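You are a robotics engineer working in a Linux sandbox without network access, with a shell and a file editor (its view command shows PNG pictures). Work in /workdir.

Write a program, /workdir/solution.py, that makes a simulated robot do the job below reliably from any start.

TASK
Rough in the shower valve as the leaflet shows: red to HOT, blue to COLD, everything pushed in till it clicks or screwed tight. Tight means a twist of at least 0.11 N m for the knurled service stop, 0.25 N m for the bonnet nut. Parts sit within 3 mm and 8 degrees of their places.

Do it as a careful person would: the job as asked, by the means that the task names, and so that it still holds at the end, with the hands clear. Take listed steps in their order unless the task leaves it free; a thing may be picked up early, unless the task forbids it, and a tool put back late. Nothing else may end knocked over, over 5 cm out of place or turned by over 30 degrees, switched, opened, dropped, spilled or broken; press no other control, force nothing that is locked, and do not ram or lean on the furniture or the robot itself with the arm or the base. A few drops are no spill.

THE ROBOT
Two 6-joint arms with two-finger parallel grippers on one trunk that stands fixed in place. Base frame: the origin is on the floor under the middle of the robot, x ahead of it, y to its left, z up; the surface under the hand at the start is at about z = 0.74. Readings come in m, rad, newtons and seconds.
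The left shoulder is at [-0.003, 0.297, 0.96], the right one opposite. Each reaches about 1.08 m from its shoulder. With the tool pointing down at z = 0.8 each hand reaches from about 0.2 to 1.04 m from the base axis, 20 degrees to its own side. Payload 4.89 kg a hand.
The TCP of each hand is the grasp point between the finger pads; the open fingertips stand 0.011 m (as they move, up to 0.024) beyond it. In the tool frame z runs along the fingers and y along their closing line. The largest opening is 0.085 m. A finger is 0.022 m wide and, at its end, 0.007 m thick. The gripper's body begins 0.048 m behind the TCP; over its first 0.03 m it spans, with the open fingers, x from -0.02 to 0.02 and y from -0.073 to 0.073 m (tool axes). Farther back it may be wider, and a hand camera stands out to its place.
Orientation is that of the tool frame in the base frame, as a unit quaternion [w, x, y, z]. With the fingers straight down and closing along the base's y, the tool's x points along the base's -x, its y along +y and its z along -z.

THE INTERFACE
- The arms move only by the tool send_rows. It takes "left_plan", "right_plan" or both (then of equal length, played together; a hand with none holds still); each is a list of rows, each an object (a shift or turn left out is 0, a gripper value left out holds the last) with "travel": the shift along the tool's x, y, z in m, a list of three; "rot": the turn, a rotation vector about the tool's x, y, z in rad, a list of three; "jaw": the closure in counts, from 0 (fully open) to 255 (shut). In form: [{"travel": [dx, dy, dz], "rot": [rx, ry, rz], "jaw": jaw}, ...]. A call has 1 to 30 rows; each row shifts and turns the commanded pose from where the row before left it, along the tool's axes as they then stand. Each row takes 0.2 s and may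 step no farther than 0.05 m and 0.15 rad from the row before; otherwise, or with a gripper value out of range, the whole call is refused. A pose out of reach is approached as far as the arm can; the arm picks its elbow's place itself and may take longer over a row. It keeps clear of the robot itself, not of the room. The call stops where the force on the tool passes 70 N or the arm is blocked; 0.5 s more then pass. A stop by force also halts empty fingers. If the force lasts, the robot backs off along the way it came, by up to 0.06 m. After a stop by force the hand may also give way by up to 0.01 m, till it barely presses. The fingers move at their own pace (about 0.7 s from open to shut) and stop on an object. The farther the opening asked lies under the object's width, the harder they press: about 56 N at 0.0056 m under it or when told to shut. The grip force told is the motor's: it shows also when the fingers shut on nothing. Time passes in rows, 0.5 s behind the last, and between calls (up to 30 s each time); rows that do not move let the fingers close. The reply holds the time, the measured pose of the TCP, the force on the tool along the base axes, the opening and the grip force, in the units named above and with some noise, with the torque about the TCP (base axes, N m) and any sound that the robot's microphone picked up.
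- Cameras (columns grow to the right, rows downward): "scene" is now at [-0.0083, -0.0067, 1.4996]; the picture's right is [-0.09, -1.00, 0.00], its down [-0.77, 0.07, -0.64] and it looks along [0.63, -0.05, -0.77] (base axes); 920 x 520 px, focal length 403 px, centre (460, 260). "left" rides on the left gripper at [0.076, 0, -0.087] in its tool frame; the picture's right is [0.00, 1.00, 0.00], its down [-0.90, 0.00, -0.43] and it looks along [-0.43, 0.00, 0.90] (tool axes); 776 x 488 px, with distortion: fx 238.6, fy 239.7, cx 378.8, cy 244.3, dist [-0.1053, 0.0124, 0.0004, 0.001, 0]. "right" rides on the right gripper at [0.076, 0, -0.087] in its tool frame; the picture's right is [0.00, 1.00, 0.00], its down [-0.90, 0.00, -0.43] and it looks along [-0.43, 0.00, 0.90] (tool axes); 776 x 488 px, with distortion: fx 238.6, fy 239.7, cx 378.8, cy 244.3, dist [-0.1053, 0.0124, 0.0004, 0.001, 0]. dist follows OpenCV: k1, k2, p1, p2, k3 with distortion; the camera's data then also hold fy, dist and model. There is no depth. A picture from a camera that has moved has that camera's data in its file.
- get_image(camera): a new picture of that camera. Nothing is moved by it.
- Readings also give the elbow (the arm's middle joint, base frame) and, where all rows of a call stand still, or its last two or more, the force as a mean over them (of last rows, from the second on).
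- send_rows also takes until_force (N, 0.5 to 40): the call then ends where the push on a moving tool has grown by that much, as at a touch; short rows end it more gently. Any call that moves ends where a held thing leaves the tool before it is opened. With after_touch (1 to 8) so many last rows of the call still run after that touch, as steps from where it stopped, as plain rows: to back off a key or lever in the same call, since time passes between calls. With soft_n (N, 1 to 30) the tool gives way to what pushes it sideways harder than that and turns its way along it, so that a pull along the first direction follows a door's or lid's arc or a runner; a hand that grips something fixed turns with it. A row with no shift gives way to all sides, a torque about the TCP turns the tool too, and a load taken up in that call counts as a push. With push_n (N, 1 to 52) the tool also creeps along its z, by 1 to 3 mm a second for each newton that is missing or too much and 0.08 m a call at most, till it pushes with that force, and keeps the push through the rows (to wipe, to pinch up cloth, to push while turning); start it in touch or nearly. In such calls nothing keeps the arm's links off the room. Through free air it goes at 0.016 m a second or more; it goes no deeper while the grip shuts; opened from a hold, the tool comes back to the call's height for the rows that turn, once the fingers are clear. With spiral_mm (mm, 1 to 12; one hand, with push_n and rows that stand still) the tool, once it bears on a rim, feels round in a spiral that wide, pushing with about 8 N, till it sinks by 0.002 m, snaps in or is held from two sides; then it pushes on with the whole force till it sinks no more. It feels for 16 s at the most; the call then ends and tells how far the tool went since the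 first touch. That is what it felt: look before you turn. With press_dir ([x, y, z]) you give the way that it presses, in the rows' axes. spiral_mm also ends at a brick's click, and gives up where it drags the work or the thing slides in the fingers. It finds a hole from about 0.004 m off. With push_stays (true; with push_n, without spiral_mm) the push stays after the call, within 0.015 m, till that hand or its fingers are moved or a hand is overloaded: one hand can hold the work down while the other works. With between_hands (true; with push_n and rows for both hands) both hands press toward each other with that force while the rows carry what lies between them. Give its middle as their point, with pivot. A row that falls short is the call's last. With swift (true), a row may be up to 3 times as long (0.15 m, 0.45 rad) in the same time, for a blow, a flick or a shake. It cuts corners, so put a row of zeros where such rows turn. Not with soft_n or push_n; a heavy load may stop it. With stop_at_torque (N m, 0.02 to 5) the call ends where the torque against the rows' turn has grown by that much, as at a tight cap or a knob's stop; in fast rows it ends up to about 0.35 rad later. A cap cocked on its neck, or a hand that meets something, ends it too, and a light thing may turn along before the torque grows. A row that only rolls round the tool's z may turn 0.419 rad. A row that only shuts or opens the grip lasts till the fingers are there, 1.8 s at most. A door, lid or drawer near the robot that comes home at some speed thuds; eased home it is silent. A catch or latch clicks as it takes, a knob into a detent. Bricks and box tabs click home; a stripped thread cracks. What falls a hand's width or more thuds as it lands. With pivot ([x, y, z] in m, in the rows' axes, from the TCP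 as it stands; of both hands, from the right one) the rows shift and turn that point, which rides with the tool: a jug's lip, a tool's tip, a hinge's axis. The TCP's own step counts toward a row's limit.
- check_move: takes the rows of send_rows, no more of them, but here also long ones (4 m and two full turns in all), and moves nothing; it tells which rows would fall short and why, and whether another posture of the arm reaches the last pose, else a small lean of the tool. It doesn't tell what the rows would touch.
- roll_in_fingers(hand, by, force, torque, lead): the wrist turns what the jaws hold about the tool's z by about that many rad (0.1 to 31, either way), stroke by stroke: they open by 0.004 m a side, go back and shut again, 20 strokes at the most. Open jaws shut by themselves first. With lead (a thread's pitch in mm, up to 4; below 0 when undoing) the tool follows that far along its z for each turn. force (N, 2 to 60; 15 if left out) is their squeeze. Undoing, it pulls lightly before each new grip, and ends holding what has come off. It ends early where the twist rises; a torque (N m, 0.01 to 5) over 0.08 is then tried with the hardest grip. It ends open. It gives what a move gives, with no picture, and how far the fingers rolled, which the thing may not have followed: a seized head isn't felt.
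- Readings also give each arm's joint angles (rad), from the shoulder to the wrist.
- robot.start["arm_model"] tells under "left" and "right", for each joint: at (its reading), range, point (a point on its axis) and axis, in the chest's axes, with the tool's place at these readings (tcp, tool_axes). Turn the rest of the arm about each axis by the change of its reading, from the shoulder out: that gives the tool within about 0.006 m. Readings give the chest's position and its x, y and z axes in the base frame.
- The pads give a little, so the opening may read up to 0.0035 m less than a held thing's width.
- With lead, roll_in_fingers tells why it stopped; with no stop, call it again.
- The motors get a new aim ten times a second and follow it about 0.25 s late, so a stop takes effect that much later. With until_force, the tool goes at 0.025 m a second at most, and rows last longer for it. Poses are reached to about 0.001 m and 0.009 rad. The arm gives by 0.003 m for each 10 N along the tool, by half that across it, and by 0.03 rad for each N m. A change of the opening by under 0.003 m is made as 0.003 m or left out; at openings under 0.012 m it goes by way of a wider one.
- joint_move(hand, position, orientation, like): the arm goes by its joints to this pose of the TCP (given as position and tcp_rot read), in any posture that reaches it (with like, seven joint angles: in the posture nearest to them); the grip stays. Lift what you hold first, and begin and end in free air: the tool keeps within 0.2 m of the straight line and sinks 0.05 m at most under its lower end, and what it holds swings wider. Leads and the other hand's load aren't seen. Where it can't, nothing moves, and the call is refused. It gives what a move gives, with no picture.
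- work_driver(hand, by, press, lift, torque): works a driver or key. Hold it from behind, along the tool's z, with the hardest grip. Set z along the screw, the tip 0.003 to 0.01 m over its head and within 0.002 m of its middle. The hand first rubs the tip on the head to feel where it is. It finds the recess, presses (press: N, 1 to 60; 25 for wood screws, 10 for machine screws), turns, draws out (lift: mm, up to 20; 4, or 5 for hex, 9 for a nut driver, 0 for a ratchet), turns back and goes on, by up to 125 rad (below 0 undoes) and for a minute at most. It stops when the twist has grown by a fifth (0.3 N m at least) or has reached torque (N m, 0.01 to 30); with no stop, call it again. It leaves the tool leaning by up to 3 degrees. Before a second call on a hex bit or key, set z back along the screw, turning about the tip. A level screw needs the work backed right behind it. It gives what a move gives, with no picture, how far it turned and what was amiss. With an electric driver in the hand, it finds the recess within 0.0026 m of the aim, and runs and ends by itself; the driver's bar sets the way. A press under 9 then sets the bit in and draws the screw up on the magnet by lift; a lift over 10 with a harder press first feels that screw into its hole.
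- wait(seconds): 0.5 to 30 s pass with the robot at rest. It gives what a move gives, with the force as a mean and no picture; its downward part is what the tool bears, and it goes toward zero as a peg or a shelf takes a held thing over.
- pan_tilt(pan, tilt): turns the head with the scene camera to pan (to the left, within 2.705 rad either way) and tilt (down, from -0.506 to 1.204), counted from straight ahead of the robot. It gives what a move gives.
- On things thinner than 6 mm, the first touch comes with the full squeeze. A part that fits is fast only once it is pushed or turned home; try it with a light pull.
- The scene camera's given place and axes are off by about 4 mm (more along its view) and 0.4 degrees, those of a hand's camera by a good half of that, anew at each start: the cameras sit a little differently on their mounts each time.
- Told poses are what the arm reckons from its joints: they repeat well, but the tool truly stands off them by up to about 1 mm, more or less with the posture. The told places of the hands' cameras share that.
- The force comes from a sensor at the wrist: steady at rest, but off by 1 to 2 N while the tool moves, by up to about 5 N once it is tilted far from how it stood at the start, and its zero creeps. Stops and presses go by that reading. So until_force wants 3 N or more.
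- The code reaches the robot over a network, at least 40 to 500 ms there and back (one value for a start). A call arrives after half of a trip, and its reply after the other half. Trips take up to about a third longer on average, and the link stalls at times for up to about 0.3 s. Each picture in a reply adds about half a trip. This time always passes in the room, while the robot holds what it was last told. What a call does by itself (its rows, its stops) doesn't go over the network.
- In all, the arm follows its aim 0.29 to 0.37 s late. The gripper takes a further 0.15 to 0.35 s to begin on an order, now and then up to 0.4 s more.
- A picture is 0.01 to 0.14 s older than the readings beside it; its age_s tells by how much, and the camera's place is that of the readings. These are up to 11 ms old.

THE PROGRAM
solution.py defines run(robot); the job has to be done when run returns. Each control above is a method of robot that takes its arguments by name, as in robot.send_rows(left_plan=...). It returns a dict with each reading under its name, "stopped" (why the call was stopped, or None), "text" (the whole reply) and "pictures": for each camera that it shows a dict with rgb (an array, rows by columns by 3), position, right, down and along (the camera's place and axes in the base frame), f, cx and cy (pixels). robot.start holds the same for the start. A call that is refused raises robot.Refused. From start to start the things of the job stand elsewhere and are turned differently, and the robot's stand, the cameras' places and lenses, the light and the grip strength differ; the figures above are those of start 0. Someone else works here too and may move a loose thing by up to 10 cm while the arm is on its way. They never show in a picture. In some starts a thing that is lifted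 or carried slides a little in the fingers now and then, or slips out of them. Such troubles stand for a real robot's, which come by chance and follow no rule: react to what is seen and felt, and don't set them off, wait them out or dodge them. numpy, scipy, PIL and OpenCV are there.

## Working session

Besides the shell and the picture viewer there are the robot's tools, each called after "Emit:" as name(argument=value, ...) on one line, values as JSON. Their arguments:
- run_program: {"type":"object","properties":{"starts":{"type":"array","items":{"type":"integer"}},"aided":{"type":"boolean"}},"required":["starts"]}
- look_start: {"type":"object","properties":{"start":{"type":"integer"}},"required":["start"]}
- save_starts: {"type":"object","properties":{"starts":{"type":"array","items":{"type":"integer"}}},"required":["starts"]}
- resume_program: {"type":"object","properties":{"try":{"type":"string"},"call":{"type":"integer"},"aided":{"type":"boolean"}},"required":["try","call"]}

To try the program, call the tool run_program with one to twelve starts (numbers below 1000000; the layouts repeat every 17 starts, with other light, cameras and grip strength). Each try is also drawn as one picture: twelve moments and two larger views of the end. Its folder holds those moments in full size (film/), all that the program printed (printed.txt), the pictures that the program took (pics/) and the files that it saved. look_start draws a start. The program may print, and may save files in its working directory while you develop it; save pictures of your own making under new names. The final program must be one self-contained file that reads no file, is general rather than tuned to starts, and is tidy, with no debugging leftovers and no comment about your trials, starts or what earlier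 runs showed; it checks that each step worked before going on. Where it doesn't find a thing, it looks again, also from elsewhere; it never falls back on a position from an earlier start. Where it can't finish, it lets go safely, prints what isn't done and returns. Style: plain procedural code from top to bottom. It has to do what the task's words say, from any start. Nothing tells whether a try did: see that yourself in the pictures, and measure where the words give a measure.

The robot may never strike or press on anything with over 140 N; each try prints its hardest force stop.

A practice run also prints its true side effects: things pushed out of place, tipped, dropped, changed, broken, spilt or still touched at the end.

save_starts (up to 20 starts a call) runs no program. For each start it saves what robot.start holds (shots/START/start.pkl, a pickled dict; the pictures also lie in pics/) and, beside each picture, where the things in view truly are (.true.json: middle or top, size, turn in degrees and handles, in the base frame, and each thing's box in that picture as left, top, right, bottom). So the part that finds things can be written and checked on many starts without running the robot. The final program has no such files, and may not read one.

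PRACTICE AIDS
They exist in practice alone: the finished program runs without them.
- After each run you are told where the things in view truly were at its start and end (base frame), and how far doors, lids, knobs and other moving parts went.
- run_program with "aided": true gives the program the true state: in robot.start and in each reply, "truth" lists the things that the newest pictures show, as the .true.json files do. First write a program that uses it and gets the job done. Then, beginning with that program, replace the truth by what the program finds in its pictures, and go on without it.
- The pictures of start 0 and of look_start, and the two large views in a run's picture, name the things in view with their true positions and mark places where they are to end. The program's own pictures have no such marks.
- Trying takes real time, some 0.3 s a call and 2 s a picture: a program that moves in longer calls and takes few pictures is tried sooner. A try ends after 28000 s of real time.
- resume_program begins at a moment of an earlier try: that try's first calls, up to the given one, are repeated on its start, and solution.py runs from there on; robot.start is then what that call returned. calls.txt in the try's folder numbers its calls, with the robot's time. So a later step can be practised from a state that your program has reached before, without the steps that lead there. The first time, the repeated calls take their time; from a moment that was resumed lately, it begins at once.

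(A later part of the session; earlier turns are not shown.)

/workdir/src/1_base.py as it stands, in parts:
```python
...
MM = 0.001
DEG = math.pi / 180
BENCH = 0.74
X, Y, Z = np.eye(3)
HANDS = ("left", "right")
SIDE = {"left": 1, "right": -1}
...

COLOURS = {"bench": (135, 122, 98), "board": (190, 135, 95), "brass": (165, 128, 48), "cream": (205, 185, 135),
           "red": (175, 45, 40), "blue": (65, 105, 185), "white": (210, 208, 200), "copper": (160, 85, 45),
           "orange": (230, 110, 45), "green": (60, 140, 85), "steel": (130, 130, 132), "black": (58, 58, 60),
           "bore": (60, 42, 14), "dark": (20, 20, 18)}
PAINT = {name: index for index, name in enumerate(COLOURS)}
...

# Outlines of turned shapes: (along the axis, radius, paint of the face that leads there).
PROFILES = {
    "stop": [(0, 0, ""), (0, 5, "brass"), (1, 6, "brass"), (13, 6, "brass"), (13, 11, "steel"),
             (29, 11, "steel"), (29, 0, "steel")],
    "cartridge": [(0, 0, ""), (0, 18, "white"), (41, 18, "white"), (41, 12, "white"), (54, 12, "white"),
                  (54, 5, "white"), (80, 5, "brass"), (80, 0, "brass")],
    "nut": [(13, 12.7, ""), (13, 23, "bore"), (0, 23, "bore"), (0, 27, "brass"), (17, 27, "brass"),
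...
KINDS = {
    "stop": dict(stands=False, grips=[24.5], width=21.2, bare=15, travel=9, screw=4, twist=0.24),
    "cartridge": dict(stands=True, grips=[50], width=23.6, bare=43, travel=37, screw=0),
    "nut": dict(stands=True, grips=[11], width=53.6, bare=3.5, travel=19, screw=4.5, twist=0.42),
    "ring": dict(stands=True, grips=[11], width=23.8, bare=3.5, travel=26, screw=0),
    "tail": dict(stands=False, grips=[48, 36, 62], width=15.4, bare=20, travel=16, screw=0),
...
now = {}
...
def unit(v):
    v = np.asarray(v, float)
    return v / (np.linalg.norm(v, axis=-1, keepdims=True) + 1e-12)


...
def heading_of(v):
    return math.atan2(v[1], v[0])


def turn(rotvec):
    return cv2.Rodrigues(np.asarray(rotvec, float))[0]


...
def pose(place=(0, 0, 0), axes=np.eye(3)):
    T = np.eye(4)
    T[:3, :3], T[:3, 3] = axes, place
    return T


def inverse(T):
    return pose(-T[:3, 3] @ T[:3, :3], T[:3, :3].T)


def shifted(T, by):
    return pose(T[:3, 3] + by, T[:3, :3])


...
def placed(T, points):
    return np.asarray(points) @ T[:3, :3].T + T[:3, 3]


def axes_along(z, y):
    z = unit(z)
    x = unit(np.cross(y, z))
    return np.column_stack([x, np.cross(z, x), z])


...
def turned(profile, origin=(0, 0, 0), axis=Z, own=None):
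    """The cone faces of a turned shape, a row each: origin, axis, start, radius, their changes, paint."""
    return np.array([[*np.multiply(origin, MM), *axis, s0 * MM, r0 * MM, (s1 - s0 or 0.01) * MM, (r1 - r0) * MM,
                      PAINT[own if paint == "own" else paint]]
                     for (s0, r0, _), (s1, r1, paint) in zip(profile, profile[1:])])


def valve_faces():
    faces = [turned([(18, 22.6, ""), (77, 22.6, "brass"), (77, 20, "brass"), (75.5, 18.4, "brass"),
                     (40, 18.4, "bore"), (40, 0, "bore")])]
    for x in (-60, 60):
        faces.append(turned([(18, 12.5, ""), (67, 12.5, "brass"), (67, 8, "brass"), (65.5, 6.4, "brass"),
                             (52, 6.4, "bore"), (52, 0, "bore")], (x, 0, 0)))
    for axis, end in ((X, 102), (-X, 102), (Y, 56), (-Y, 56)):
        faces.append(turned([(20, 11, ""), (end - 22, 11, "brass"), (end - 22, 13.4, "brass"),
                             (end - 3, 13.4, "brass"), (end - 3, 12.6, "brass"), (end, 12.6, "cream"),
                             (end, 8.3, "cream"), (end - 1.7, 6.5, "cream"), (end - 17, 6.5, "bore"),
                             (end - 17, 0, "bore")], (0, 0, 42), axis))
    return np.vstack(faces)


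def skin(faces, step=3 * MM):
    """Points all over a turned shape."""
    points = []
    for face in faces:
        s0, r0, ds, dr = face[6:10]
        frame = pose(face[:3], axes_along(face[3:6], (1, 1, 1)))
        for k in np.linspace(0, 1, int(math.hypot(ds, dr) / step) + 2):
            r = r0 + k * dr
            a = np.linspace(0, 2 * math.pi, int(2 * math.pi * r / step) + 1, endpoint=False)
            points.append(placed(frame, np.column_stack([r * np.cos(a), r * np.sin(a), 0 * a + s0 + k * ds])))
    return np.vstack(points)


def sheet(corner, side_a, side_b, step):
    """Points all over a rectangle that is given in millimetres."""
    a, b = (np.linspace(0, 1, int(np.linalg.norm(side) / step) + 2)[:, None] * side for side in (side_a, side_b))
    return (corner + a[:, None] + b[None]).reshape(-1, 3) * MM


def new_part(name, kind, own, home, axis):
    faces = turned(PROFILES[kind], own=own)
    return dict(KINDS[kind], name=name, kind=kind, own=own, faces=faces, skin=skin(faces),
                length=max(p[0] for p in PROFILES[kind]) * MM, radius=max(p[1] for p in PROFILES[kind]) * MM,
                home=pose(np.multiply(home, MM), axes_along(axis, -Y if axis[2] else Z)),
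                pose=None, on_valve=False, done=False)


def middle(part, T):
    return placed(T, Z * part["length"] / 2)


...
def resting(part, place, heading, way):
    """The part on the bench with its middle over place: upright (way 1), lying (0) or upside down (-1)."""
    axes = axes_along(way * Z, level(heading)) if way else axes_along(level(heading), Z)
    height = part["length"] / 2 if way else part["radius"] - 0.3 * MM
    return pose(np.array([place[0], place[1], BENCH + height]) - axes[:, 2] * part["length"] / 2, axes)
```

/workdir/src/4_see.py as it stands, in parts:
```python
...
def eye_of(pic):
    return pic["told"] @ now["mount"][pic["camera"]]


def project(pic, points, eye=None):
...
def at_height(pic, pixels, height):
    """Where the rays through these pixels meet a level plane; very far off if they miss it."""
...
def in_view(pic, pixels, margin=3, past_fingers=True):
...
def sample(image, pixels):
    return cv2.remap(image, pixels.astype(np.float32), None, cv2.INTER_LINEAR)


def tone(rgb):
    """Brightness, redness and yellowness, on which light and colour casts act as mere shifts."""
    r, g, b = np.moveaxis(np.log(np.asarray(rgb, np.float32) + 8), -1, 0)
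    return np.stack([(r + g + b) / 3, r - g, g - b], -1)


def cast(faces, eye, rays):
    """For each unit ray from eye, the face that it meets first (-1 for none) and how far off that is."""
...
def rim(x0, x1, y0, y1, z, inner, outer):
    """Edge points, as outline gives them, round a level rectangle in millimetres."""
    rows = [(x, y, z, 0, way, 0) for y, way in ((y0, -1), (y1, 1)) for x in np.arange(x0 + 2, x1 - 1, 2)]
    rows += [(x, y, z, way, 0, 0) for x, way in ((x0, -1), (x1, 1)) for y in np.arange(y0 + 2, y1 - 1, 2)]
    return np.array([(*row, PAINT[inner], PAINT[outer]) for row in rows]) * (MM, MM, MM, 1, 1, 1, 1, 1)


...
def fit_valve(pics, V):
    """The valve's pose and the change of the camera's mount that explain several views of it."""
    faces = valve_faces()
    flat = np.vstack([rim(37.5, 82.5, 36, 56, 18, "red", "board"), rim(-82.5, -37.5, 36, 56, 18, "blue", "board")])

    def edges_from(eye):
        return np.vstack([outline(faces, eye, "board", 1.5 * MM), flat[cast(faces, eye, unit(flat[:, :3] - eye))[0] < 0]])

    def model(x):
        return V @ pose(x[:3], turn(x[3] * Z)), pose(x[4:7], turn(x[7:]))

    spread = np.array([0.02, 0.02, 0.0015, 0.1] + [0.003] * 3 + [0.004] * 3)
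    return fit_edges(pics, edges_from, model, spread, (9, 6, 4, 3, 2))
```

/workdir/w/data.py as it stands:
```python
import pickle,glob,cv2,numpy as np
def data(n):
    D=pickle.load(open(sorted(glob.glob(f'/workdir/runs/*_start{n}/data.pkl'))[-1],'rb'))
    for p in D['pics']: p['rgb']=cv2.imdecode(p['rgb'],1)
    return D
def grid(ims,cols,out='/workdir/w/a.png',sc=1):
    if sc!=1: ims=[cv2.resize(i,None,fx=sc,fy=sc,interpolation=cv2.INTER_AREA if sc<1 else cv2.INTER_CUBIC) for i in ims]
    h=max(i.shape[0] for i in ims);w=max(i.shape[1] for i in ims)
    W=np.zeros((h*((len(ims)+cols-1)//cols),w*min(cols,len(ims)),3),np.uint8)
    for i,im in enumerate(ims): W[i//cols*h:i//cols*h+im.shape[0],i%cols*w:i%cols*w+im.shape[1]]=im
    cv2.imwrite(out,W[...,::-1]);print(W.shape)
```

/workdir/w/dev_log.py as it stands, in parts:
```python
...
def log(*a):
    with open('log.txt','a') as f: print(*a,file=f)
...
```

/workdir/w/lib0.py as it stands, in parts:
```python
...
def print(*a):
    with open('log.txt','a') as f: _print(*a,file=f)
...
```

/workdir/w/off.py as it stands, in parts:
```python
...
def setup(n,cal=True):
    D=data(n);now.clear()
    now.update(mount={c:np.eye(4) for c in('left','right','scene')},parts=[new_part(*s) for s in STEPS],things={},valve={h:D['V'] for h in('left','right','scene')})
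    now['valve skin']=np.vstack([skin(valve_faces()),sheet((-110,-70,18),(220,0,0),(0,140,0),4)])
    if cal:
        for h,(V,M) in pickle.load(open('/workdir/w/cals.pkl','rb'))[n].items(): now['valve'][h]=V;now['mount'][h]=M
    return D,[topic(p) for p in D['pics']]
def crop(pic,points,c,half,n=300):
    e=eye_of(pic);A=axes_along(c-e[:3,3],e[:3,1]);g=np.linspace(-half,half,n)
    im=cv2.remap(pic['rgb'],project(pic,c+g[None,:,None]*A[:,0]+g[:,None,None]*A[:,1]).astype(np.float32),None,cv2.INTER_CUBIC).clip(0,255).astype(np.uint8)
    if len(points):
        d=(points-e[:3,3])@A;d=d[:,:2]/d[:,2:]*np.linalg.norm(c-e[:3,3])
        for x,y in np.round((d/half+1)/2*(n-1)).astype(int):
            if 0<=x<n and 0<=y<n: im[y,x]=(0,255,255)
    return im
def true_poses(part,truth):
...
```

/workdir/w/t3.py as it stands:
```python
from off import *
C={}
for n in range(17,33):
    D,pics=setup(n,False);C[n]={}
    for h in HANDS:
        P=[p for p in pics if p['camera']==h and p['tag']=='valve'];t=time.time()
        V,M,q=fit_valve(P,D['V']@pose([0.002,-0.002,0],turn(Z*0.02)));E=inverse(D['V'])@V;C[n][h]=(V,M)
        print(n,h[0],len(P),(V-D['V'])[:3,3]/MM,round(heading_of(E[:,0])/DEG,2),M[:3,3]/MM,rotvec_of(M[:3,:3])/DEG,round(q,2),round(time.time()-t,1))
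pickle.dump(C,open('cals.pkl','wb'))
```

```bash
cd /workdir && python - <<'EOF'
s=open('src/1_base.py').read()
a=s.index('def valve_faces');b=s.index('def skin')
s=s[:a]+'''def valve_faces():
    faces = [turned([(18, 22.5, ""), (78, 22.5, "brass"), (78, 20, "brass"), (76.7, 18.4, "brass"),
                     (40, 18.4, "bore"), (40, 0, "bore")])]
    for x in (-60, 60):
        faces.append(turned([(18, 12.3, ""), (67.4, 12.3, "brass"), (67.4, 8, "brass"), (65.7, 6.5, "brass"),
                             (52, 6.5, "bore"), (52, 0, "bore")], (x, 0, 0)))
    for axis, end in ((X, 102), (-X, 102), (Y, 56), (-Y, 56)):
        faces.append(turned([(20, 10.3, ""), (end - 22, 10.3, "brass"), (end - 22, 13, "brass"),
                             (end - 4, 13, "brass"), (end - 4, 12.5, "brass"), (end, 12.5, "cream"),
                             (end, 8.3, "cream"), (end - 1.9, 6.7, "cream"), (end - 17, 6.7, "bore"),
                             (end - 17, 0, "bore")], (0, 0, 42), axis))
    return np.vstack(faces)


'''+s[b:]
open('src/1_base.py','w').write(s)
s=open('src/4_see.py').read()
s=s.replace('36, 56, 18, "red", "board"), rim(-82.5, -37.5, 36, 56, 18,','36, 56, 18.4, "red", "board"), rim(-82.5, -37.5, 36, 56, 18.4,')
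s+='''

# ---------------------------------------------------------------- finding things by their colours

def open_bench(pic):
    """A mask of where the picture shows the work area, without the valve and the leaflet."""
    rows, columns = pic["rgb"].shape[:2]
    pixels = np.stack(np.meshgrid(np.arange(1.5, columns, 4), np.arange(1.5, rows, 4)), -1)
    ground = at_height(pic, pixels, BENCH).reshape(*pixels.shape[:2], 3)
    V = now["valve"].get(pic["camera"])
    if V is None:
        area = (ground[..., 0] > 0.25) & (np.hypot(ground[..., 0], ground[..., 1]) < 1.15)
    else:
        area = (abs(placed(inverse(V), ground) - (0, -0.06, 0)) < (0.6, 0.36, 1)).all(-1)
    mask = cv2.resize((area & in_view(pic, pixels)).astype(np.uint8), (columns, rows))
    if V is not None:
        pixels = project(pic, placed(V, now["valve skin"]))
        dots = np.zeros_like(mask)
        dots[tuple(pixels[in_view(pic, pixels, 0, False)].astype(int).T[::-1])] = 1
        mask[cv2.morphologyEx(dots, cv2.MORPH_CLOSE, np.ones((9, 9))) > 0] = 0
    if "leaflet" in now["things"]:
        pixels = project(pic, placed(*now["things"]["leaflet"]))
        pixels = pixels[in_view(pic, pixels, -40, False)]
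        if len(pixels):
            cv2.fillConvexPoly(mask, cv2.convexHull(pixels.astype(np.int32)), 0)
    return mask > 0


def against_bench(pic, mask):
    """The picture's tones less those of the bench round about."""
    tones = tone(pic["rgb"])
    small, known = tones[::4, ::4], mask[::4, ::4]
    usual = np.median(small[known] if known.any() else small[0], axis=0)
    bench = usual
    for _ in range(3):
        weight = known * np.exp(-0.5 * (((small - bench) / (0.45, 0.08, 0.1)) ** 2).sum(-1))
        bench = ((cv2.GaussianBlur(small * weight[..., None], (0, 0), 9) + 0.01 * usual)
                 / (cv2.GaussianBlur(weight, (0, 0), 9) + 0.01)[..., None])
    return tones - cv2.resize(bench, tones.shape[1::-1]).astype(np.float32)
'''
open('src/4_see.py','w').write(s)
s=open('w/off.py').read()
s=s.replace("    if cal:\n","""    l=[t for p in D['pics'] for t in p['truth'] if 'leaf' in t['name']][0]
    D['L']=pose([*l['centre'][:2],BENCH],turn(Z*(l['yaw']+180)*DEG));now['things']['leaflet']=(D['L'],sheet((-210,96,0),(420,0,0),(0,-150,266),10))
    if cal:\n""")
open('w/off.py','w').write(s)
EOF
cd w && python t3.py | awk 'NR%3==0' && cat > t6.py <<'EOF'
from off import *
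rng=np.random.default_rng(0);S={}
for n in range(17,33):
    D,pics=setup(n)
    for p in pics[1:]:
        h=p['camera'];mask=open_bench(p);t=against_bench(p,mask);H,W=mask.shape
        e=eye_of(p);lab=np.zeros((H,W),np.uint8);dep=np.full((H,W),9.);anyp=np.zeros((H,W),np.uint8);off_=(now['valve'][h]-D['V'])[:3,3]
        tr=p['truth']+[x for x in D['truth'] if x['name'] not in [y['name'] for y in p['truth']] or 'stop' in x['name']]
        for part in now['parts'][1:]:
            for T in true_poses(part,tr):
                T=shifted(T,off_);px=project(p,placed(T,part['skin']))
                if not in_view(p,px).any(): continue
                a=np.maximum(px.min(0)-2,0).astype(int);b=np.minimum(px.max(0)+3,(W,H)).astype(int)
                g=np.stack(np.meshgrid(np.arange(a[0],b[0]),np.arange(a[1],b[1])),-1).reshape(-1,2)
                f,d=cast(part['faces'],(inverse(T)@e)[:3,3],unit(at_height(p,g,BENCH)-e[:3,3])@T[:3,:3])
                k=d<dep[g[:,1],g[:,0]];g=g[k];dep[g[:,1],g[:,0]]=d[k];lab[g[:,1],g[:,0]]=part['faces'][f[k],10]
        bl=[x for x in D['truth'] if 'block' in x['name']][0];B=pose([*bl['centre'][:2],BENCH],turn(Z*bl['yaw']*DEG))
        top=placed(B,np.array([[x,y,20] for x in(-45,45) for y in(-22,22)])*MM);px=project(p,np.vstack([top,top-0.02*Z]))
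        anyp[lab>0]=1
        if in_view(p,px).any():
            cv2.fillConvexPoly(anyp,cv2.convexHull(px.astype(np.int32)),1)
        if in_view(p,px).all():
            m=np.zeros_like(lab);cv2.fillConvexPoly(m,cv2.convexHull(px[:4].astype(np.int32)),1);lab[(m>0)&(lab==0)]=20;dep[lab==20]=0.3
        for name,i in list(PAINT.items())+[('block',20)]:
            m=(cv2.erode((lab==i).astype(np.uint8),np.ones((3,3)))>0)&mask&(dep<0.38) if i else (cv2.dilate(anyp,np.ones((7,7)))==0)&mask
            x=t[m]
            if not i:
                yx=np.argwhere(m);j=rng.choice(len(yx),600);gr=placed(inverse(D['V']),at_height(p,yx[j,::-1],BENCH));x=x[j][(abs(gr[:,0])<0.4)&(gr[:,1]<0.16)&(gr[:,1]>-0.2)]
            if len(x): S.setdefault(name,[]).append(x[rng.choice(len(x),min(len(x),int(4*len(x)**0.5)),replace=False)])
        g=project(p,placed(now['valve'][h],np.array([[x,y,18] for x in range(-90,91,10) for y in(-62,-50,63) if abs(x)>30])*MM));g=g[in_view(p,g)].astype(int)
        S.setdefault('board',[]).append(t[g[:,1],g[:,0]])
S={k:np.vstack(v) for k,v in S.items()};pickle.dump(S,open('cols.pkl','wb'))
im=np.zeros((2,600,700,3),np.uint8)+255
for k,x in S.items():
    q=np.percentile(x,[16,50,84],axis=0);print(k,len(x),q[1],(q[2]-q[0])/2)
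for j in range(3000):
    for k,x in S.items():
        v=x[rng.integers(len(x))];c=dict(white=(0,220,220),steel=(200,0,200),block=(150,255,0),board=(255,170,170)).get(k) or COLOURS[k]
        if k in('dark','bore'): continue
        cv2.circle(im[0],(int(330+v[1]*220),int(350-v[2]*220)),1,c,-1);cv2.circle(im[1],(int(330+(v[1]+v[2])*160),int(300-v[0]*180)),1,c,-1)
grid(list(im),2)
EOF
python t6.py
```

```text
18 l 3 [-0.44 -0.04  0.02] 0.08 [-1.99  1.71  2.5 ] [-0.02  0.31 -0.07] 0.81 1.2
19 r 4 [-0.77  0.32  0.2 ] -0.25 [-1.77 -2.01 -1.11] [-0.12  0.16  0.05] 0.81 1.5
21 l 4 [1.07 1.01 0.66] 0.14 [-1.51  0.56  4.74] [-0.09 -0.   -0.14] 0.8 1.9
22 r 4 [0.49 0.1  0.97] 0.04 [ 0.98 -0.8  -4.63] [ 0.07 -0.02  0.01] 0.82 2.0
24 l 4 [-0.51  0.32 -0.09] 0.04 [-0.91  1.48 -0.51] [-0.09 -0.16 -0.  ] 0.81 1.5
25 r 4 [ 0.2  -1.01  1.11] -0.55 [-1.33 -2.29  2.36] [-0.34 -0.03  0.37] 0.8 2.1
27 l 4 [ 0.27  0.44 -0.22] 0.3 [ 0.8   0.23 -5.76] [-0.17  0.42  0.07] 0.81 1.6
28 r 4 [-0.12 -1.33 -1.01] -0.36 [-1.27 -2.58  7.59] [0.01 0.12 0.04] 0.81 1.7
30 l 4 [0.51 1.17 1.39] 0.38 [-0.91 -1.68  0.24] [-0.16  0.3  -0.38] 0.81 1.9
31 r 4 [-0.18 -1.04  0.24] -0.5 [ 0.76 -1.08 -0.13] [-0.23 -0.37  0.52] 0.8 1.6
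bench 29885 [ 0. -0. -0.] [0.11 0.02 0.02]
brass 60432 [-0.11  0.12  0.5 ] [0.43 0.08 0.15]
red 30737 [-0.33  0.86 -0.13] [0.46 0.12 0.09]
white 38702 [ 0.33 -0.11 -0.2 ] [0.52 0.1  0.11]
copper 24817 [-0.41  0.45  0.25] [0.41 0.11 0.15]
bore 3991 [-1.09  0.18  0.55] [0.71 0.13 0.28]
dark 8868 [-1.65 -0.13 -0.11] [0.73 0.58 0.3 ]
block 24750 [0.23 0.04 0.05] [0.12 0.03 0.03]
board 7785 [0.15 0.15 0.07] [0.22 0.06 0.07]
blue 30866 [-0.17 -0.48 -0.7 ] [0.55 0.13 0.11]
orange 18972 [-0.25  0.57  0.44] [0.6  0.15 0.27]
green 17197 [-0.3  -0.72  0.21] [0.41 0.15 0.07]
steel 25216 [-0.01 -0.08 -0.19] [0.44 0.08 0.1 ]
black 47827 [-0.67 -0.12 -0.24] [0.25 0.05 0.04]
(600, 1400, 3)
```

View /workdir/w/a.png

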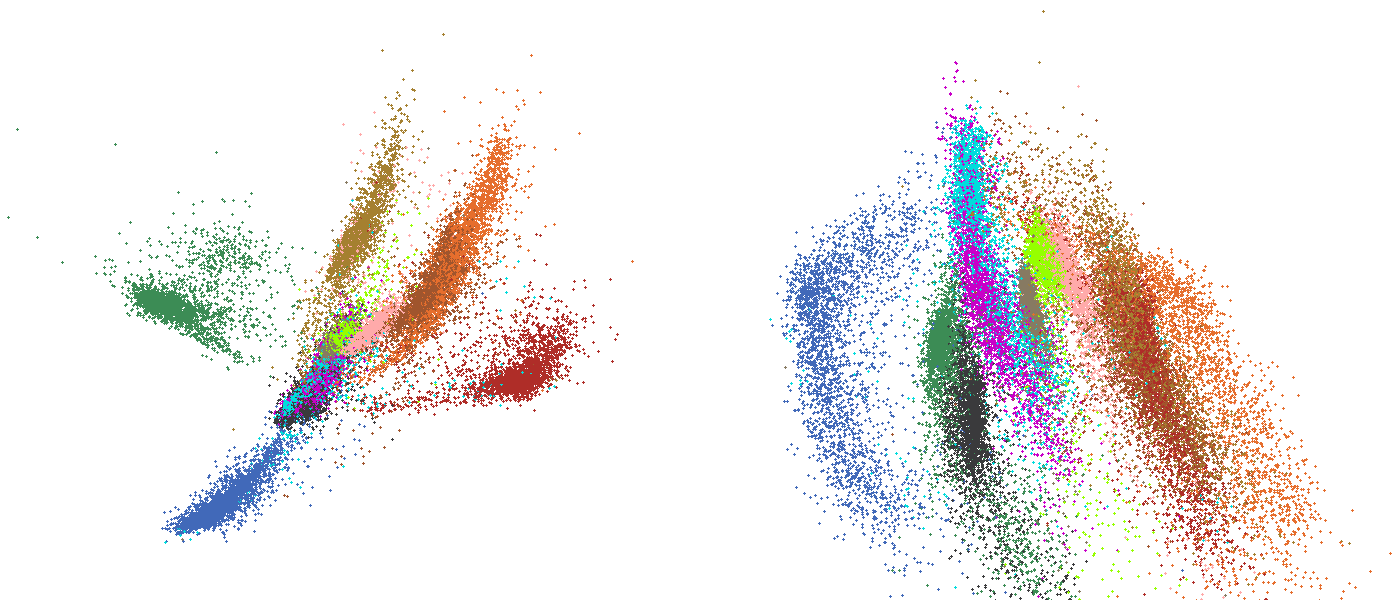

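```bash
cd /workdir && python - <<'EOF'
s=open('src/1_base.py').read()
a=s.index('COLOURS = ');b=s.index('# Outlines of turned')
s=s[:a]+'''# How each paint differs from the bench (see tone): brightness, redness and yellowness,
# then the range of its colour's strength and the range of its brightness.
PAINTS = {
    "bench": (0, 0, 0, -0.1, 0.1, -3, 3),
    "board": (0.1, 0.15, 0.07, 0.08, 0.5, -3, 3),
    "pine": (0.23, 0.04, 0.05, 0.0, 0.3, 0.12, 3),
    "brass": (0, 0.12, 0.5, 0.22, 3, -3, 3),
    "bore": (-1.1, 0.15, 0.5, 0.2, 3, -3, -0.6),
    "cream": (0.5, -0.05, 0.1, 0.0, 0.4, 0, 3),
    "red": (-0.3, 0.86, -0.13, 0.35, 3, -3, 3),
    "blue": (-0.15, -0.48, -0.7, 0.46, 3, -3, 3),
    "green": (-0.3, -0.72, 0.21, 0.25, 3, -3, 3),
    "copper": (-0.4, 0.45, 0.25, 0.27, 3, -3, 3),
    "orange": (-0.2, 0.57, 0.44, 0.36, 3, -3, 3),
    "white": (0.4, -0.11, -0.2, 0.1, 0.55, -0.35, 3),
    "steel": (0, -0.08, -0.19, 0.09, 0.55, -3, 3),
    "black": (-0.67, -0.12, -0.24, 0.12, 0.55, -3, -0.15),
    "dark": (-1.6, 0.01, 0.01, -1, 3, -9, -0.5),
}
PAINT = {name: index for index, name in enumerate(PAINTS)}
TONE = np.array(list(PAINTS.values()))[:, :3]

'''+s[b:]
s=s.replace('''def new_part(''','''def slab(length, width, height, step):
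    """Points all over the top and sides of a box that stands centred on the bench."""
    a, b, up = length * X, width * Y, height * Z
    corner = -(a + b) / 2
    return np.vstack([sheet(corner + up, a, b, step), sheet(corner, a, up, step), sheet(corner + b, a, up, step),
                      sheet(corner, b, up, step), sheet(corner + a, b, up, step)])


def new_part(''')
s=s.replace('''    faces = turned(PROFILES[kind], own=own)
    return dict(KINDS[kind], name=name, kind=kind, own=own, faces=faces, skin=skin(faces),''','''    faces = turned(PROFILES[kind], own=own)
    paints = [paint for paint in PAINT if PAINT[paint] in faces[:, 10] and paint not in ("bore", "dark")]
    return dict(KINDS[kind], name=name, kind=kind, own=own, faces=faces, paints=paints, skin=skin(faces),''')
for k,p in dict(stop='steel',cartridge='white',nut='brass',ring='green',plug='orange',riser='copper',guard='black').items(): s=s.replace(f'"{k}", None',f'"{k}", "{p}"')
open('src/1_base.py','w').write(s)
s=open('src/4_see.py').read()
s+='''

def evidence(pic, paint):
    """How much each pixel looks like a paint, from 0 to 1."""
    if "tones" not in pic:
        pic["open"] = open_bench(pic)
        pic["tones"] = cv2.GaussianBlur(against_bench(pic, pic["open"]), (0, 0), 0.6)
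    _, red, yellow, least, most, darkest, brightest = PAINTS[paint]
    light, r, y = np.moveaxis(pic["tones"], -1, 0)
    size = math.hypot(red, yellow)
    strength, aside = (r * red + y * yellow) / size, abs(r * yellow - y * red) / size
    margins = [(strength - least) / (0.05 + 0.3 * abs(least)), (most - strength) / 0.15,
               (light - darkest) / 0.2, (brightest - light) / 0.2]
    if least >= 0:
        margins.append((0.07 + 0.25 * strength - aside) / 0.08)
    return np.clip(0.5 + np.min(margins, axis=0), 0, 1)


def match_patches(pics, patches, frame, half, pitch, headings):
    """Finds a thing from level rectangles (paint, z, x0, x1, y0, y1, weight) that should show or lack a paint.

    It is sought within half (x, y) of the frame's origin. Gives its score, at most 1, and its pose.
    """
    def lattice(half):
        return np.stack(np.meshgrid(*[pitch * np.arange(-int(h / pitch), int(h / pitch) + 1) for h in half], 0), -1)[:, :, 0]

    reach = max(math.hypot(max(map(abs, patch[2:4])), max(map(abs, patch[4:6]))) for patch in patches) * MM
    ground, around = lattice(np.add(half, reach)), lattice((reach, reach))
    layers = {}
    for paint, z in {patch[:2] for patch in patches}:
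        total, seen = 0, 0.02
        for pic in pics:
            pixels = project(pic, placed(frame, ground + z * MM * Z))
            total = total + in_view(pic, pixels) * sample(evidence(pic, paint), pixels)
            seen = seen + in_view(pic, pixels)
        layers[paint, z] = (total / seen).astype(np.float32)
    best = -1, None
    for heading in headings:
        x, y, _ = np.moveaxis(around @ turn(heading * Z) / MM, -1, 0)
        kernels = dict.fromkeys(layers, 0)
        for paint, z, x0, x1, y0, y1, weight in patches:
            cover = np.clip(0.5 + np.min([x - x0, x1 - x, y - y0, y1 - y], axis=0) * MM / pitch, 0, 1)
            kernels[paint, z] = kernels[paint, z] + weight * cover / cover.sum()
        score = sum(cv2.filter2D(layers[key], -1, kernels[key]) for key in layers)
        score = score / sum(max(0, patch[-1]) for patch in patches) - (abs(ground[..., :2]) > half).any(-1)
        if score.max() > best[0]:
            best = score.max(), frame @ pose(ground.reshape(-1, 3)[score.argmax()], turn(heading * Z))
    return best


def spot_valve(pics, near=None):
    patches = [("red", 18, 38, 82, 36, 56, 1), ("blue", 18, -82, -38, 36, 56, 1), ("board", 18, -110, 110, 57, 70, 0.5),
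               ("brass", 45, -96, 96, -10, 10, 1), ("brass", 45, -10, 10, -50, 50, 0.5),
               ("board", 18, -110, 110, 90, 105, -0.5), ("brass", 18, -110, 110, 58, 100, -1)]
    if near is None:
        return match_patches(pics, patches, pose((0.65, 0, BENCH)), (0.4, 0.75), 6 * MM, np.arange(0, 360, 6) * DEG)
    return match_patches(pics, patches, near, (0.05, 0.05), 2 * MM, np.arange(-12, 13, 1.5) * DEG)


def spot_leaflet(pics, V):
    """The leaflet leans back behind the valve; its frame lies under the middle of its lower edge."""
    patches = []
    for z, inner, outer in ((-22, -2, 0), (14, 1, -0.5), (60, 1, -0.5), (150, 1, -0.5), (250, 1, -0.5), (290, -1, 0)):
        y = -LEAFLET_LEAN * z
        patches += [("steel", z, x0, x1, y - 5, y + 5, weight)
                    for x0, x1, weight in ((-205, 205, inner), (-250, -220, outer), (220, 250, outer))]
    return match_patches(pics, patches, V @ pose((0, -0.25, 0)), (0.25, 0.14), 5 * MM, np.arange(-30, 31, 2) * DEG)


def spot_block(pics, V):
    patches = [("pine", 20, -44, 44, -21, 21, 2), ("pine", 20, -58, 58, -35, 35, -1.5), ("dark", 20, -44, 44, -21, 21, -1),
               ("dark", 20, -25, -19, -3, 3, 0.5), ("dark", 20, 19, 25, -3, 3, 0.5), ("board", 20, -44, 44, -21, 21, -0.3)]
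    return match_patches(pics, patches, V @ pose((0, -0.06, 0)), (0.45, 0.22), 3 * MM, np.arange(0, 180, 7.5) * DEG)


def match_part(pic, layers, part, pixel, way):
    """The resting pose near a pixel in which the part's paints cover the layers of evidence best, with its score."""
    eye = eye_of(pic)
    height = part["length"] / 2 if way else part["radius"]
    place = at_height(pic, pixel, BENCH + height)[0]
    size = math.hypot(part["length"], 2 * part["radius"])
    pitch = math.sqrt(2 * part["length"] * part["radius"]) / 20
    slack = int(0.3 * size / pitch)
    steps = np.arange(-int(size / 2 / pitch) - 4 - slack, int(size / 2 / pitch) + 5 + slack) * pitch
    facing = pose(place, axes_along(place - eye[:3, 3], eye[:3, 1]))
    plane = placed(facing, np.stack(np.meshgrid(steps, steps, 0), -1)[:, :, 0])
    pixels = project(pic, plane)
    patches = {paint: sample(layers[paint], pixels) for paint in part["paints"]}
    rays = unit(plane[slack:-slack, slack:-slack] - eye[:3, 3])
    best = 0, None
    for heading in [0] if way else np.arange(0, 2 * math.pi, 5 * pitch / size):
        T = resting(part, place, heading, way)
        face = cast(part["faces"], (inverse(T) @ eye)[:3, 3], rays.reshape(-1, 3) @ T[:3, :3])[0]
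        drawing = np.append(part["faces"][:, 10], 0)[face].reshape(rays.shape[:2])
        total = weights = 0
        for paint, patch in patches.items():
            own = (drawing == PAINT[paint]).astype(np.float32)
            if own.any():
                beside = (cv2.dilate(own, np.ones((7, 7))) - cv2.dilate(own, np.ones((3, 3)))) * (drawing != PAINT["bore"])
                fit = cv2.matchTemplate(patch, own / own.sum() - 0.8 * beside / beside.sum(), cv2.TM_CCORR)
                total = total + math.sqrt(own.sum()) * np.log(0.1 + 0.9 * np.maximum(fit, 0))
                weights += math.sqrt(own.sum())
        _, score, _, (column, row) = cv2.minMaxLoc(np.exp(total / weights))
        if score > best[0]:
            best = score, resting(part, at_height(pic, pixels[row + len(rays) // 2, column + len(rays) // 2], BENCH + height)[0],
                                  heading, way)
    return best


def sightings(pic, part, ways):
    """Each place where the picture may show the part on the bench, as (score, pose)."""
    layers = {paint: evidence(pic, paint) * pic["open"] for paint in part["paints"]}
    blobs = cv2.morphologyEx((layers[part["own"]] > 0.5).astype(np.uint8), cv2.MORPH_CLOSE, np.ones((5, 5)))
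    _, _, stats, centres = cv2.connectedComponentsWithStats(blobs)
    eye = eye_of(pic)
    depth = (at_height(pic, centres, BENCH + part["radius"]) - eye[:3, 3]) @ eye[:3, 2]
    share = stats[:, 4] * (depth / pic["focal"][0]) ** 2 / (2 * part["length"] * part["radius"])
    likely = [k for k in np.argsort(abs(np.log(share / 0.8))) if k and 0.12 < share[k] < 4 and stats[k, 4] > 25]
    return [match_part(pic, layers, part, centres[k], way) for k in likely[:7] for way in ways]
'''
open('src/4_see.py','w').write(s)
s=open('src/1_base.py').read().replace('BENCH = 0.74\n','BENCH = 0.74\nLEAFLET_LEAN = 0.564\n');open('src/1_base.py','w').write(s)
s=open('w/off.py').read().replace("sheet((-110,-70,18),(220,0,0),(0,140,0),4)","slab(220,140,18,4)");open('w/off.py','w').write(s)
EOF
cd w && cat > t7.py <<'EOF'
from off import *
def err(T,G,mod=360): E=inverse(G)@T;return np.round([E[0,3]/MM,E[1,3]/MM,(heading_of(E[:,0])/DEG+mod/2)%mod-mod/2],0)
for n in range(17,33):
    D,pics=setup(n);Vs=now['valve'];L=now['things'].pop('leaflet');now['valve']={};t=time.time()
    s,V=spot_valve([dict(pics[0])]);o=[n,round(s,2),err(V,D['V'])]
    now['valve']={c:V for c in Vs}
    s,T=spot_leaflet([dict(pics[0])],V);o+=['L',round(s,2),err(T,D['L']@pose([0,0.096,0]))]
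    s,T=spot_valve([dict(p) for p in pics if p['tag']=='valve' and p['camera']=='left'],V);o+=['V',round(s,2),err(T,D['V'])]
    now['valve']=Vs;now['things']['leaflet']=L
    s,T=spot_block([p for p in pics if p['tag']=='survey'],D['V']);o+=['B',round(s,2),err(T,D['V']@pose([-0.2,-0.1,0]),180)]
    print(*o,round(time.time()-t,1))
EOF
python t7.py
```

```text
17 0.65 [2. 3. 3.] L 0.88 [-12.  13.   1.] V 0.77 [-2.  1.  0.] B 0.49 [-1.  1.  0.] 6.8
18 0.64 [ 4. -5. -3.] L 0.91 [-9.  6.  2.] V 0.75 [-0.  1.  0.] B 0.51 [-1.  1.  0.] 7.3
19 0.67 [ 4. -5. -3.] L 0.94 [-7.  4.  2.] V 0.72 [-0.  1.  0.] B 0.54 [-1.  1.  0.] 6.8
20 0.54 [ 4. -5.  0.] L 0.43 [-32. -14.  -5.] V 0.6 [ 0. -1.  0.] B 0.5 [-1.  1.  0.] 9.7
21 0.66 [ 1. -1. -3.] L 0.92 [-13.   9.   1.] V 0.76 [ 1. -1.  0.] B 0.55 [-1.  1.  0.] 8.1
22 0.64 [-5. -7. -3.] L 0.9 [-16.   4.   2.] V 0.76 [-1. -1.  0.] B 0.49 [-1.  1.  0.] 8.9
23 0.66 [-3. -5. -3.] L 0.94 [-17.   8.   2.] V 0.73 [1. 1. 0.] B 0.56 [2. 1. 0.] 7.5
24 0.77 [6. 5. 3.] L 0.91 [-9. 17.  2.] V 0.75 [-0.  1.  0.] B 0.52 [-1.  1.  0.] 8.2
25 0.64 [ 5. -2. -3.] L 0.93 [-5.  2.  2.] V 0.69 [-1. -0.  0.] B 0.5 [-1.  1.  0.] 8.1
26 0.69 [1. 7. 3.] L 0.95 [-16.  23.   2.] V 0.77 [-1. -1.  0.] B 0.58 [-1.  1.  0.] 9.0
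27 0.77 [  8. -11.  -3.] L 0.79 [ -1. -14.   3.] V 0.76 [ 0. -0.  0.] B 0.53 [-1.  1.  0.] 7.2
28 0.68 [ 0. -2. -3.] L 0.93 [-9.  4.  1.] V 0.77 [-2.  0.  0.] B 0.53 [-1.  1.  0.] 9.6
29 0.65 [ 9. -7. -3.] L 0.95 [-3. -3.  3.] V 0.71 [-1. -1.  0.] B 0.56 [-1.  1.  0.] 7.5
30 0.7 [-6.  3. -3.] L 0.96 [-11.  19.   1.] V 0.79 [0. 0. 0.] B 0.53 [-1.  1.  0.] 7.4
31 0.57 [-8. -1. -3.] L 0.95 [-10.  16.   1.] V 0.76 [ 0. -1.  0.] B 0.53 [-1.  1.  0.] 8.8
32 0.63 [4. 3. 3.] L 0.9 [-16.   7.   4.] V 0.75 [-0. -1.  0.] B 0.55 [-1.  1.  0.] 9.4
```

```bash
cd /workdir/w && cat > t8.py <<'EOF'
from off import *
for n in map(int,sys.argv[1:]):
    D,pics=setup(n);t=time.time();o=[n]
    P=[p for p in pics if p['tag']=='survey']
    for part in now['parts'][1:]:
        G=true_poses(part,D['truth']);good=[(0,0,0)]*len(G);bad=(0,'')
        for p in P:
            for s,T in sightings(p,part,[int(part['stands'])]):
                d=[np.linalg.norm(middle(part,T)-middle(part,g)) for g in G];i=np.argmin(d)
                if d[i]<0.015: good[i]=max(good[i],(s,d[i]/MM,math.acos(np.clip(T[:3,2]@G[i][:3,2],-1,1))/DEG))
                else:
                    near=[t['name'].split()[-1][:3] for t in p['truth'] if np.linalg.norm(t['centre']-middle(part,T))<0.05]
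                    bad=max(bad,(s,(near+['-'])[0]))
        o.append(part['kind'][:3]+' '+','.join('%d'%(100*g[0])+('(%dmm,%d)'%g[1:] if g[1]>4 or g[2]>14 else '') for g in good)+('/%d%s'%(100*bad[0],bad[1]) if bad[0]>0.38 else ''))
    print(*o,round(time.time()-t))
EOF
(python t8.py 17 18 19 20 21 22 23 24 > o1 & python t8.py 25 26 27 28 29 30 31 32 > o2; wait; cat o1 o2)
```

```text
17 sto 82,85/51- car 84/40- nut 87 rin 88 tai 87 tai 75/42- cap 90/61- cap 92/38tai plu 95/42tai ris 88/50- gua 91/40- 29
18 sto 89,87/61car car 84/41- nut 69/49- rin 93 tai 80 tai 85/41- cap 84/50- cap 90/40tai plu 94/51- ris 94/51- gua 92/40- 29
19 sto 82,88/72car car 82/40- nut 91 rin 97 tai 87 tai 70/41- cap 95/48- cap 90/38tai plu 95/56ris ris 64/49- gua 90/47- 30
20 sto 91,64(2mm,18)/60car car 88(4mm,0)/49- nut 92 rin 89 tai 90 tai 77/41- cap 90/60tai cap 89/38tai plu 89/57- ris 93/51- gua 91 25
21 sto 86,83/63car car 85(5mm,0)/46gua nut 92/44- rin 90 tai 94/40- tai 79/42- cap 95/53- cap 84/39tai plu 94/42ris ris 82/53plu gua 94/49- 25
22 sto 76(0mm,18),92/54- car 81/39- nut 92/40- rin 88 tai 89 tai 82/42- cap 95/58- cap 92/40car plu 95/48- ris 93/53- gua 92/51- 29
23 sto 85,81/67car car 86(4mm,0)/40- nut 95/42- rin 94 tai 86 tai 81/42- cap 93/52tai cap 89/44tai plu 94/42tai ris 92/47plu gua 91/48- 23
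24 sto 89,90/50- car 21(5mm,0)/38gua nut 92/38- rin 92 tai 89/38- tai 84/42- cap 95/63tai cap 90 plu 97/55sla ris 90/53- gua 87(4mm,0) 31
25 sto 76,87/59car car 82/38- nut 94 rin 87 tai 90/41- tai 75/42- cap 92/55- cap 92/41- plu 89/53- ris 94/52- gua 91(4mm,0) 27
26 sto 75,84/65gua car 61/41- nut 93/44- rin 88/49rin tai 85 tai 79/42- cap 93/51- cap 89/43tai plu 95/66ris ris 92/46- gua 91/49- 33
27 sto 85,88/60- car 60(6mm,0)/41- nut 90/51- rin 88 tai 92/38- tai 81/41- cap 95/62- cap 90/38tai plu 92/47- ris 95/48- gua 89/49- 29
28 sto 73,89/75- car 74/40- nut 97/41- rin 88 tai 90/38- tai 82/42- cap 79/51tai cap 89 plu 94/70ris ris 85(5mm,0)/53- gua 91/44- 33
29 sto 90,85/74nut car 86/39- nut 93/52nut rin 87 tai 89/87tai tai 82/51plu cap 96/50- cap 94/40tai plu 94/58ris ris 88/55- gua 92/47- 24
30 sto 77,70(2mm,16)/59car car 82(5mm,0) nut 96/45- rin 91 tai 88 tai 85/41- cap 90/56- cap 90/40car plu 93/51sla ris 92/56- gua 90/52- 25
31 sto 87,84(0mm,15)/62car car 85/42- nut 93/43- rin 84 tai 87 tai 72/41- cap 95/57tai cap 83/39tai plu 92/42- ris 86/45- gua 90/50- 22
32 sto 80,88/66nut car 85(5mm,0)/40- nut 88/43nut rin 93 tai 78/40- tai 82/42- cap 93/61tai cap 86/38tai plu 95/45- ris 94/48- gua 88/51- 30
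```

```bash
cd /workdir/w && cat > t9.py <<'EOF'
from off import *
ims=[]
for n,k in ((24,2),(26,2),(27,2),(19,10),(28,0),(20,0)):
    D,pics=setup(n);part=now['parts'][k];G=true_poses(part,D['truth'])[-1];c=middle(part,G)
    if n==28:
        s,T=max([x for p in pics if p['tag']=='survey' for x in sightings(p,part,[0]) if min(np.linalg.norm(middle(part,x[1])-middle(part,g)) for g in true_poses(part,D['truth']))>0.02],key=lambda x:x[0]);c=middle(part,T);print(placed(inverse(D['V']),c))
    P=sorted([p for p in pics[1:] if in_view(p,project(p,c),15) and (p['tag']=='survey' or p['tag']==part['name'])],key=lambda p:np.linalg.norm(eye_of(p)[:3,3]-c))[:3]
    row=[]
    for p in (P+P+P)[:3]:
        row+=[crop(p,[],c,0.06,220),crop(dict(p,rgb=255*np.dstack([evidence(p,part['own']),evidence(p,'brass'),1-p['open']]).astype(np.float32)),[],c,0.06,220)]
    ims+=row
grid(ims,6)
EOF
python t9.py
```

```text
[-0.4   0.26  0.01]
(1320, 1320, 3)
```

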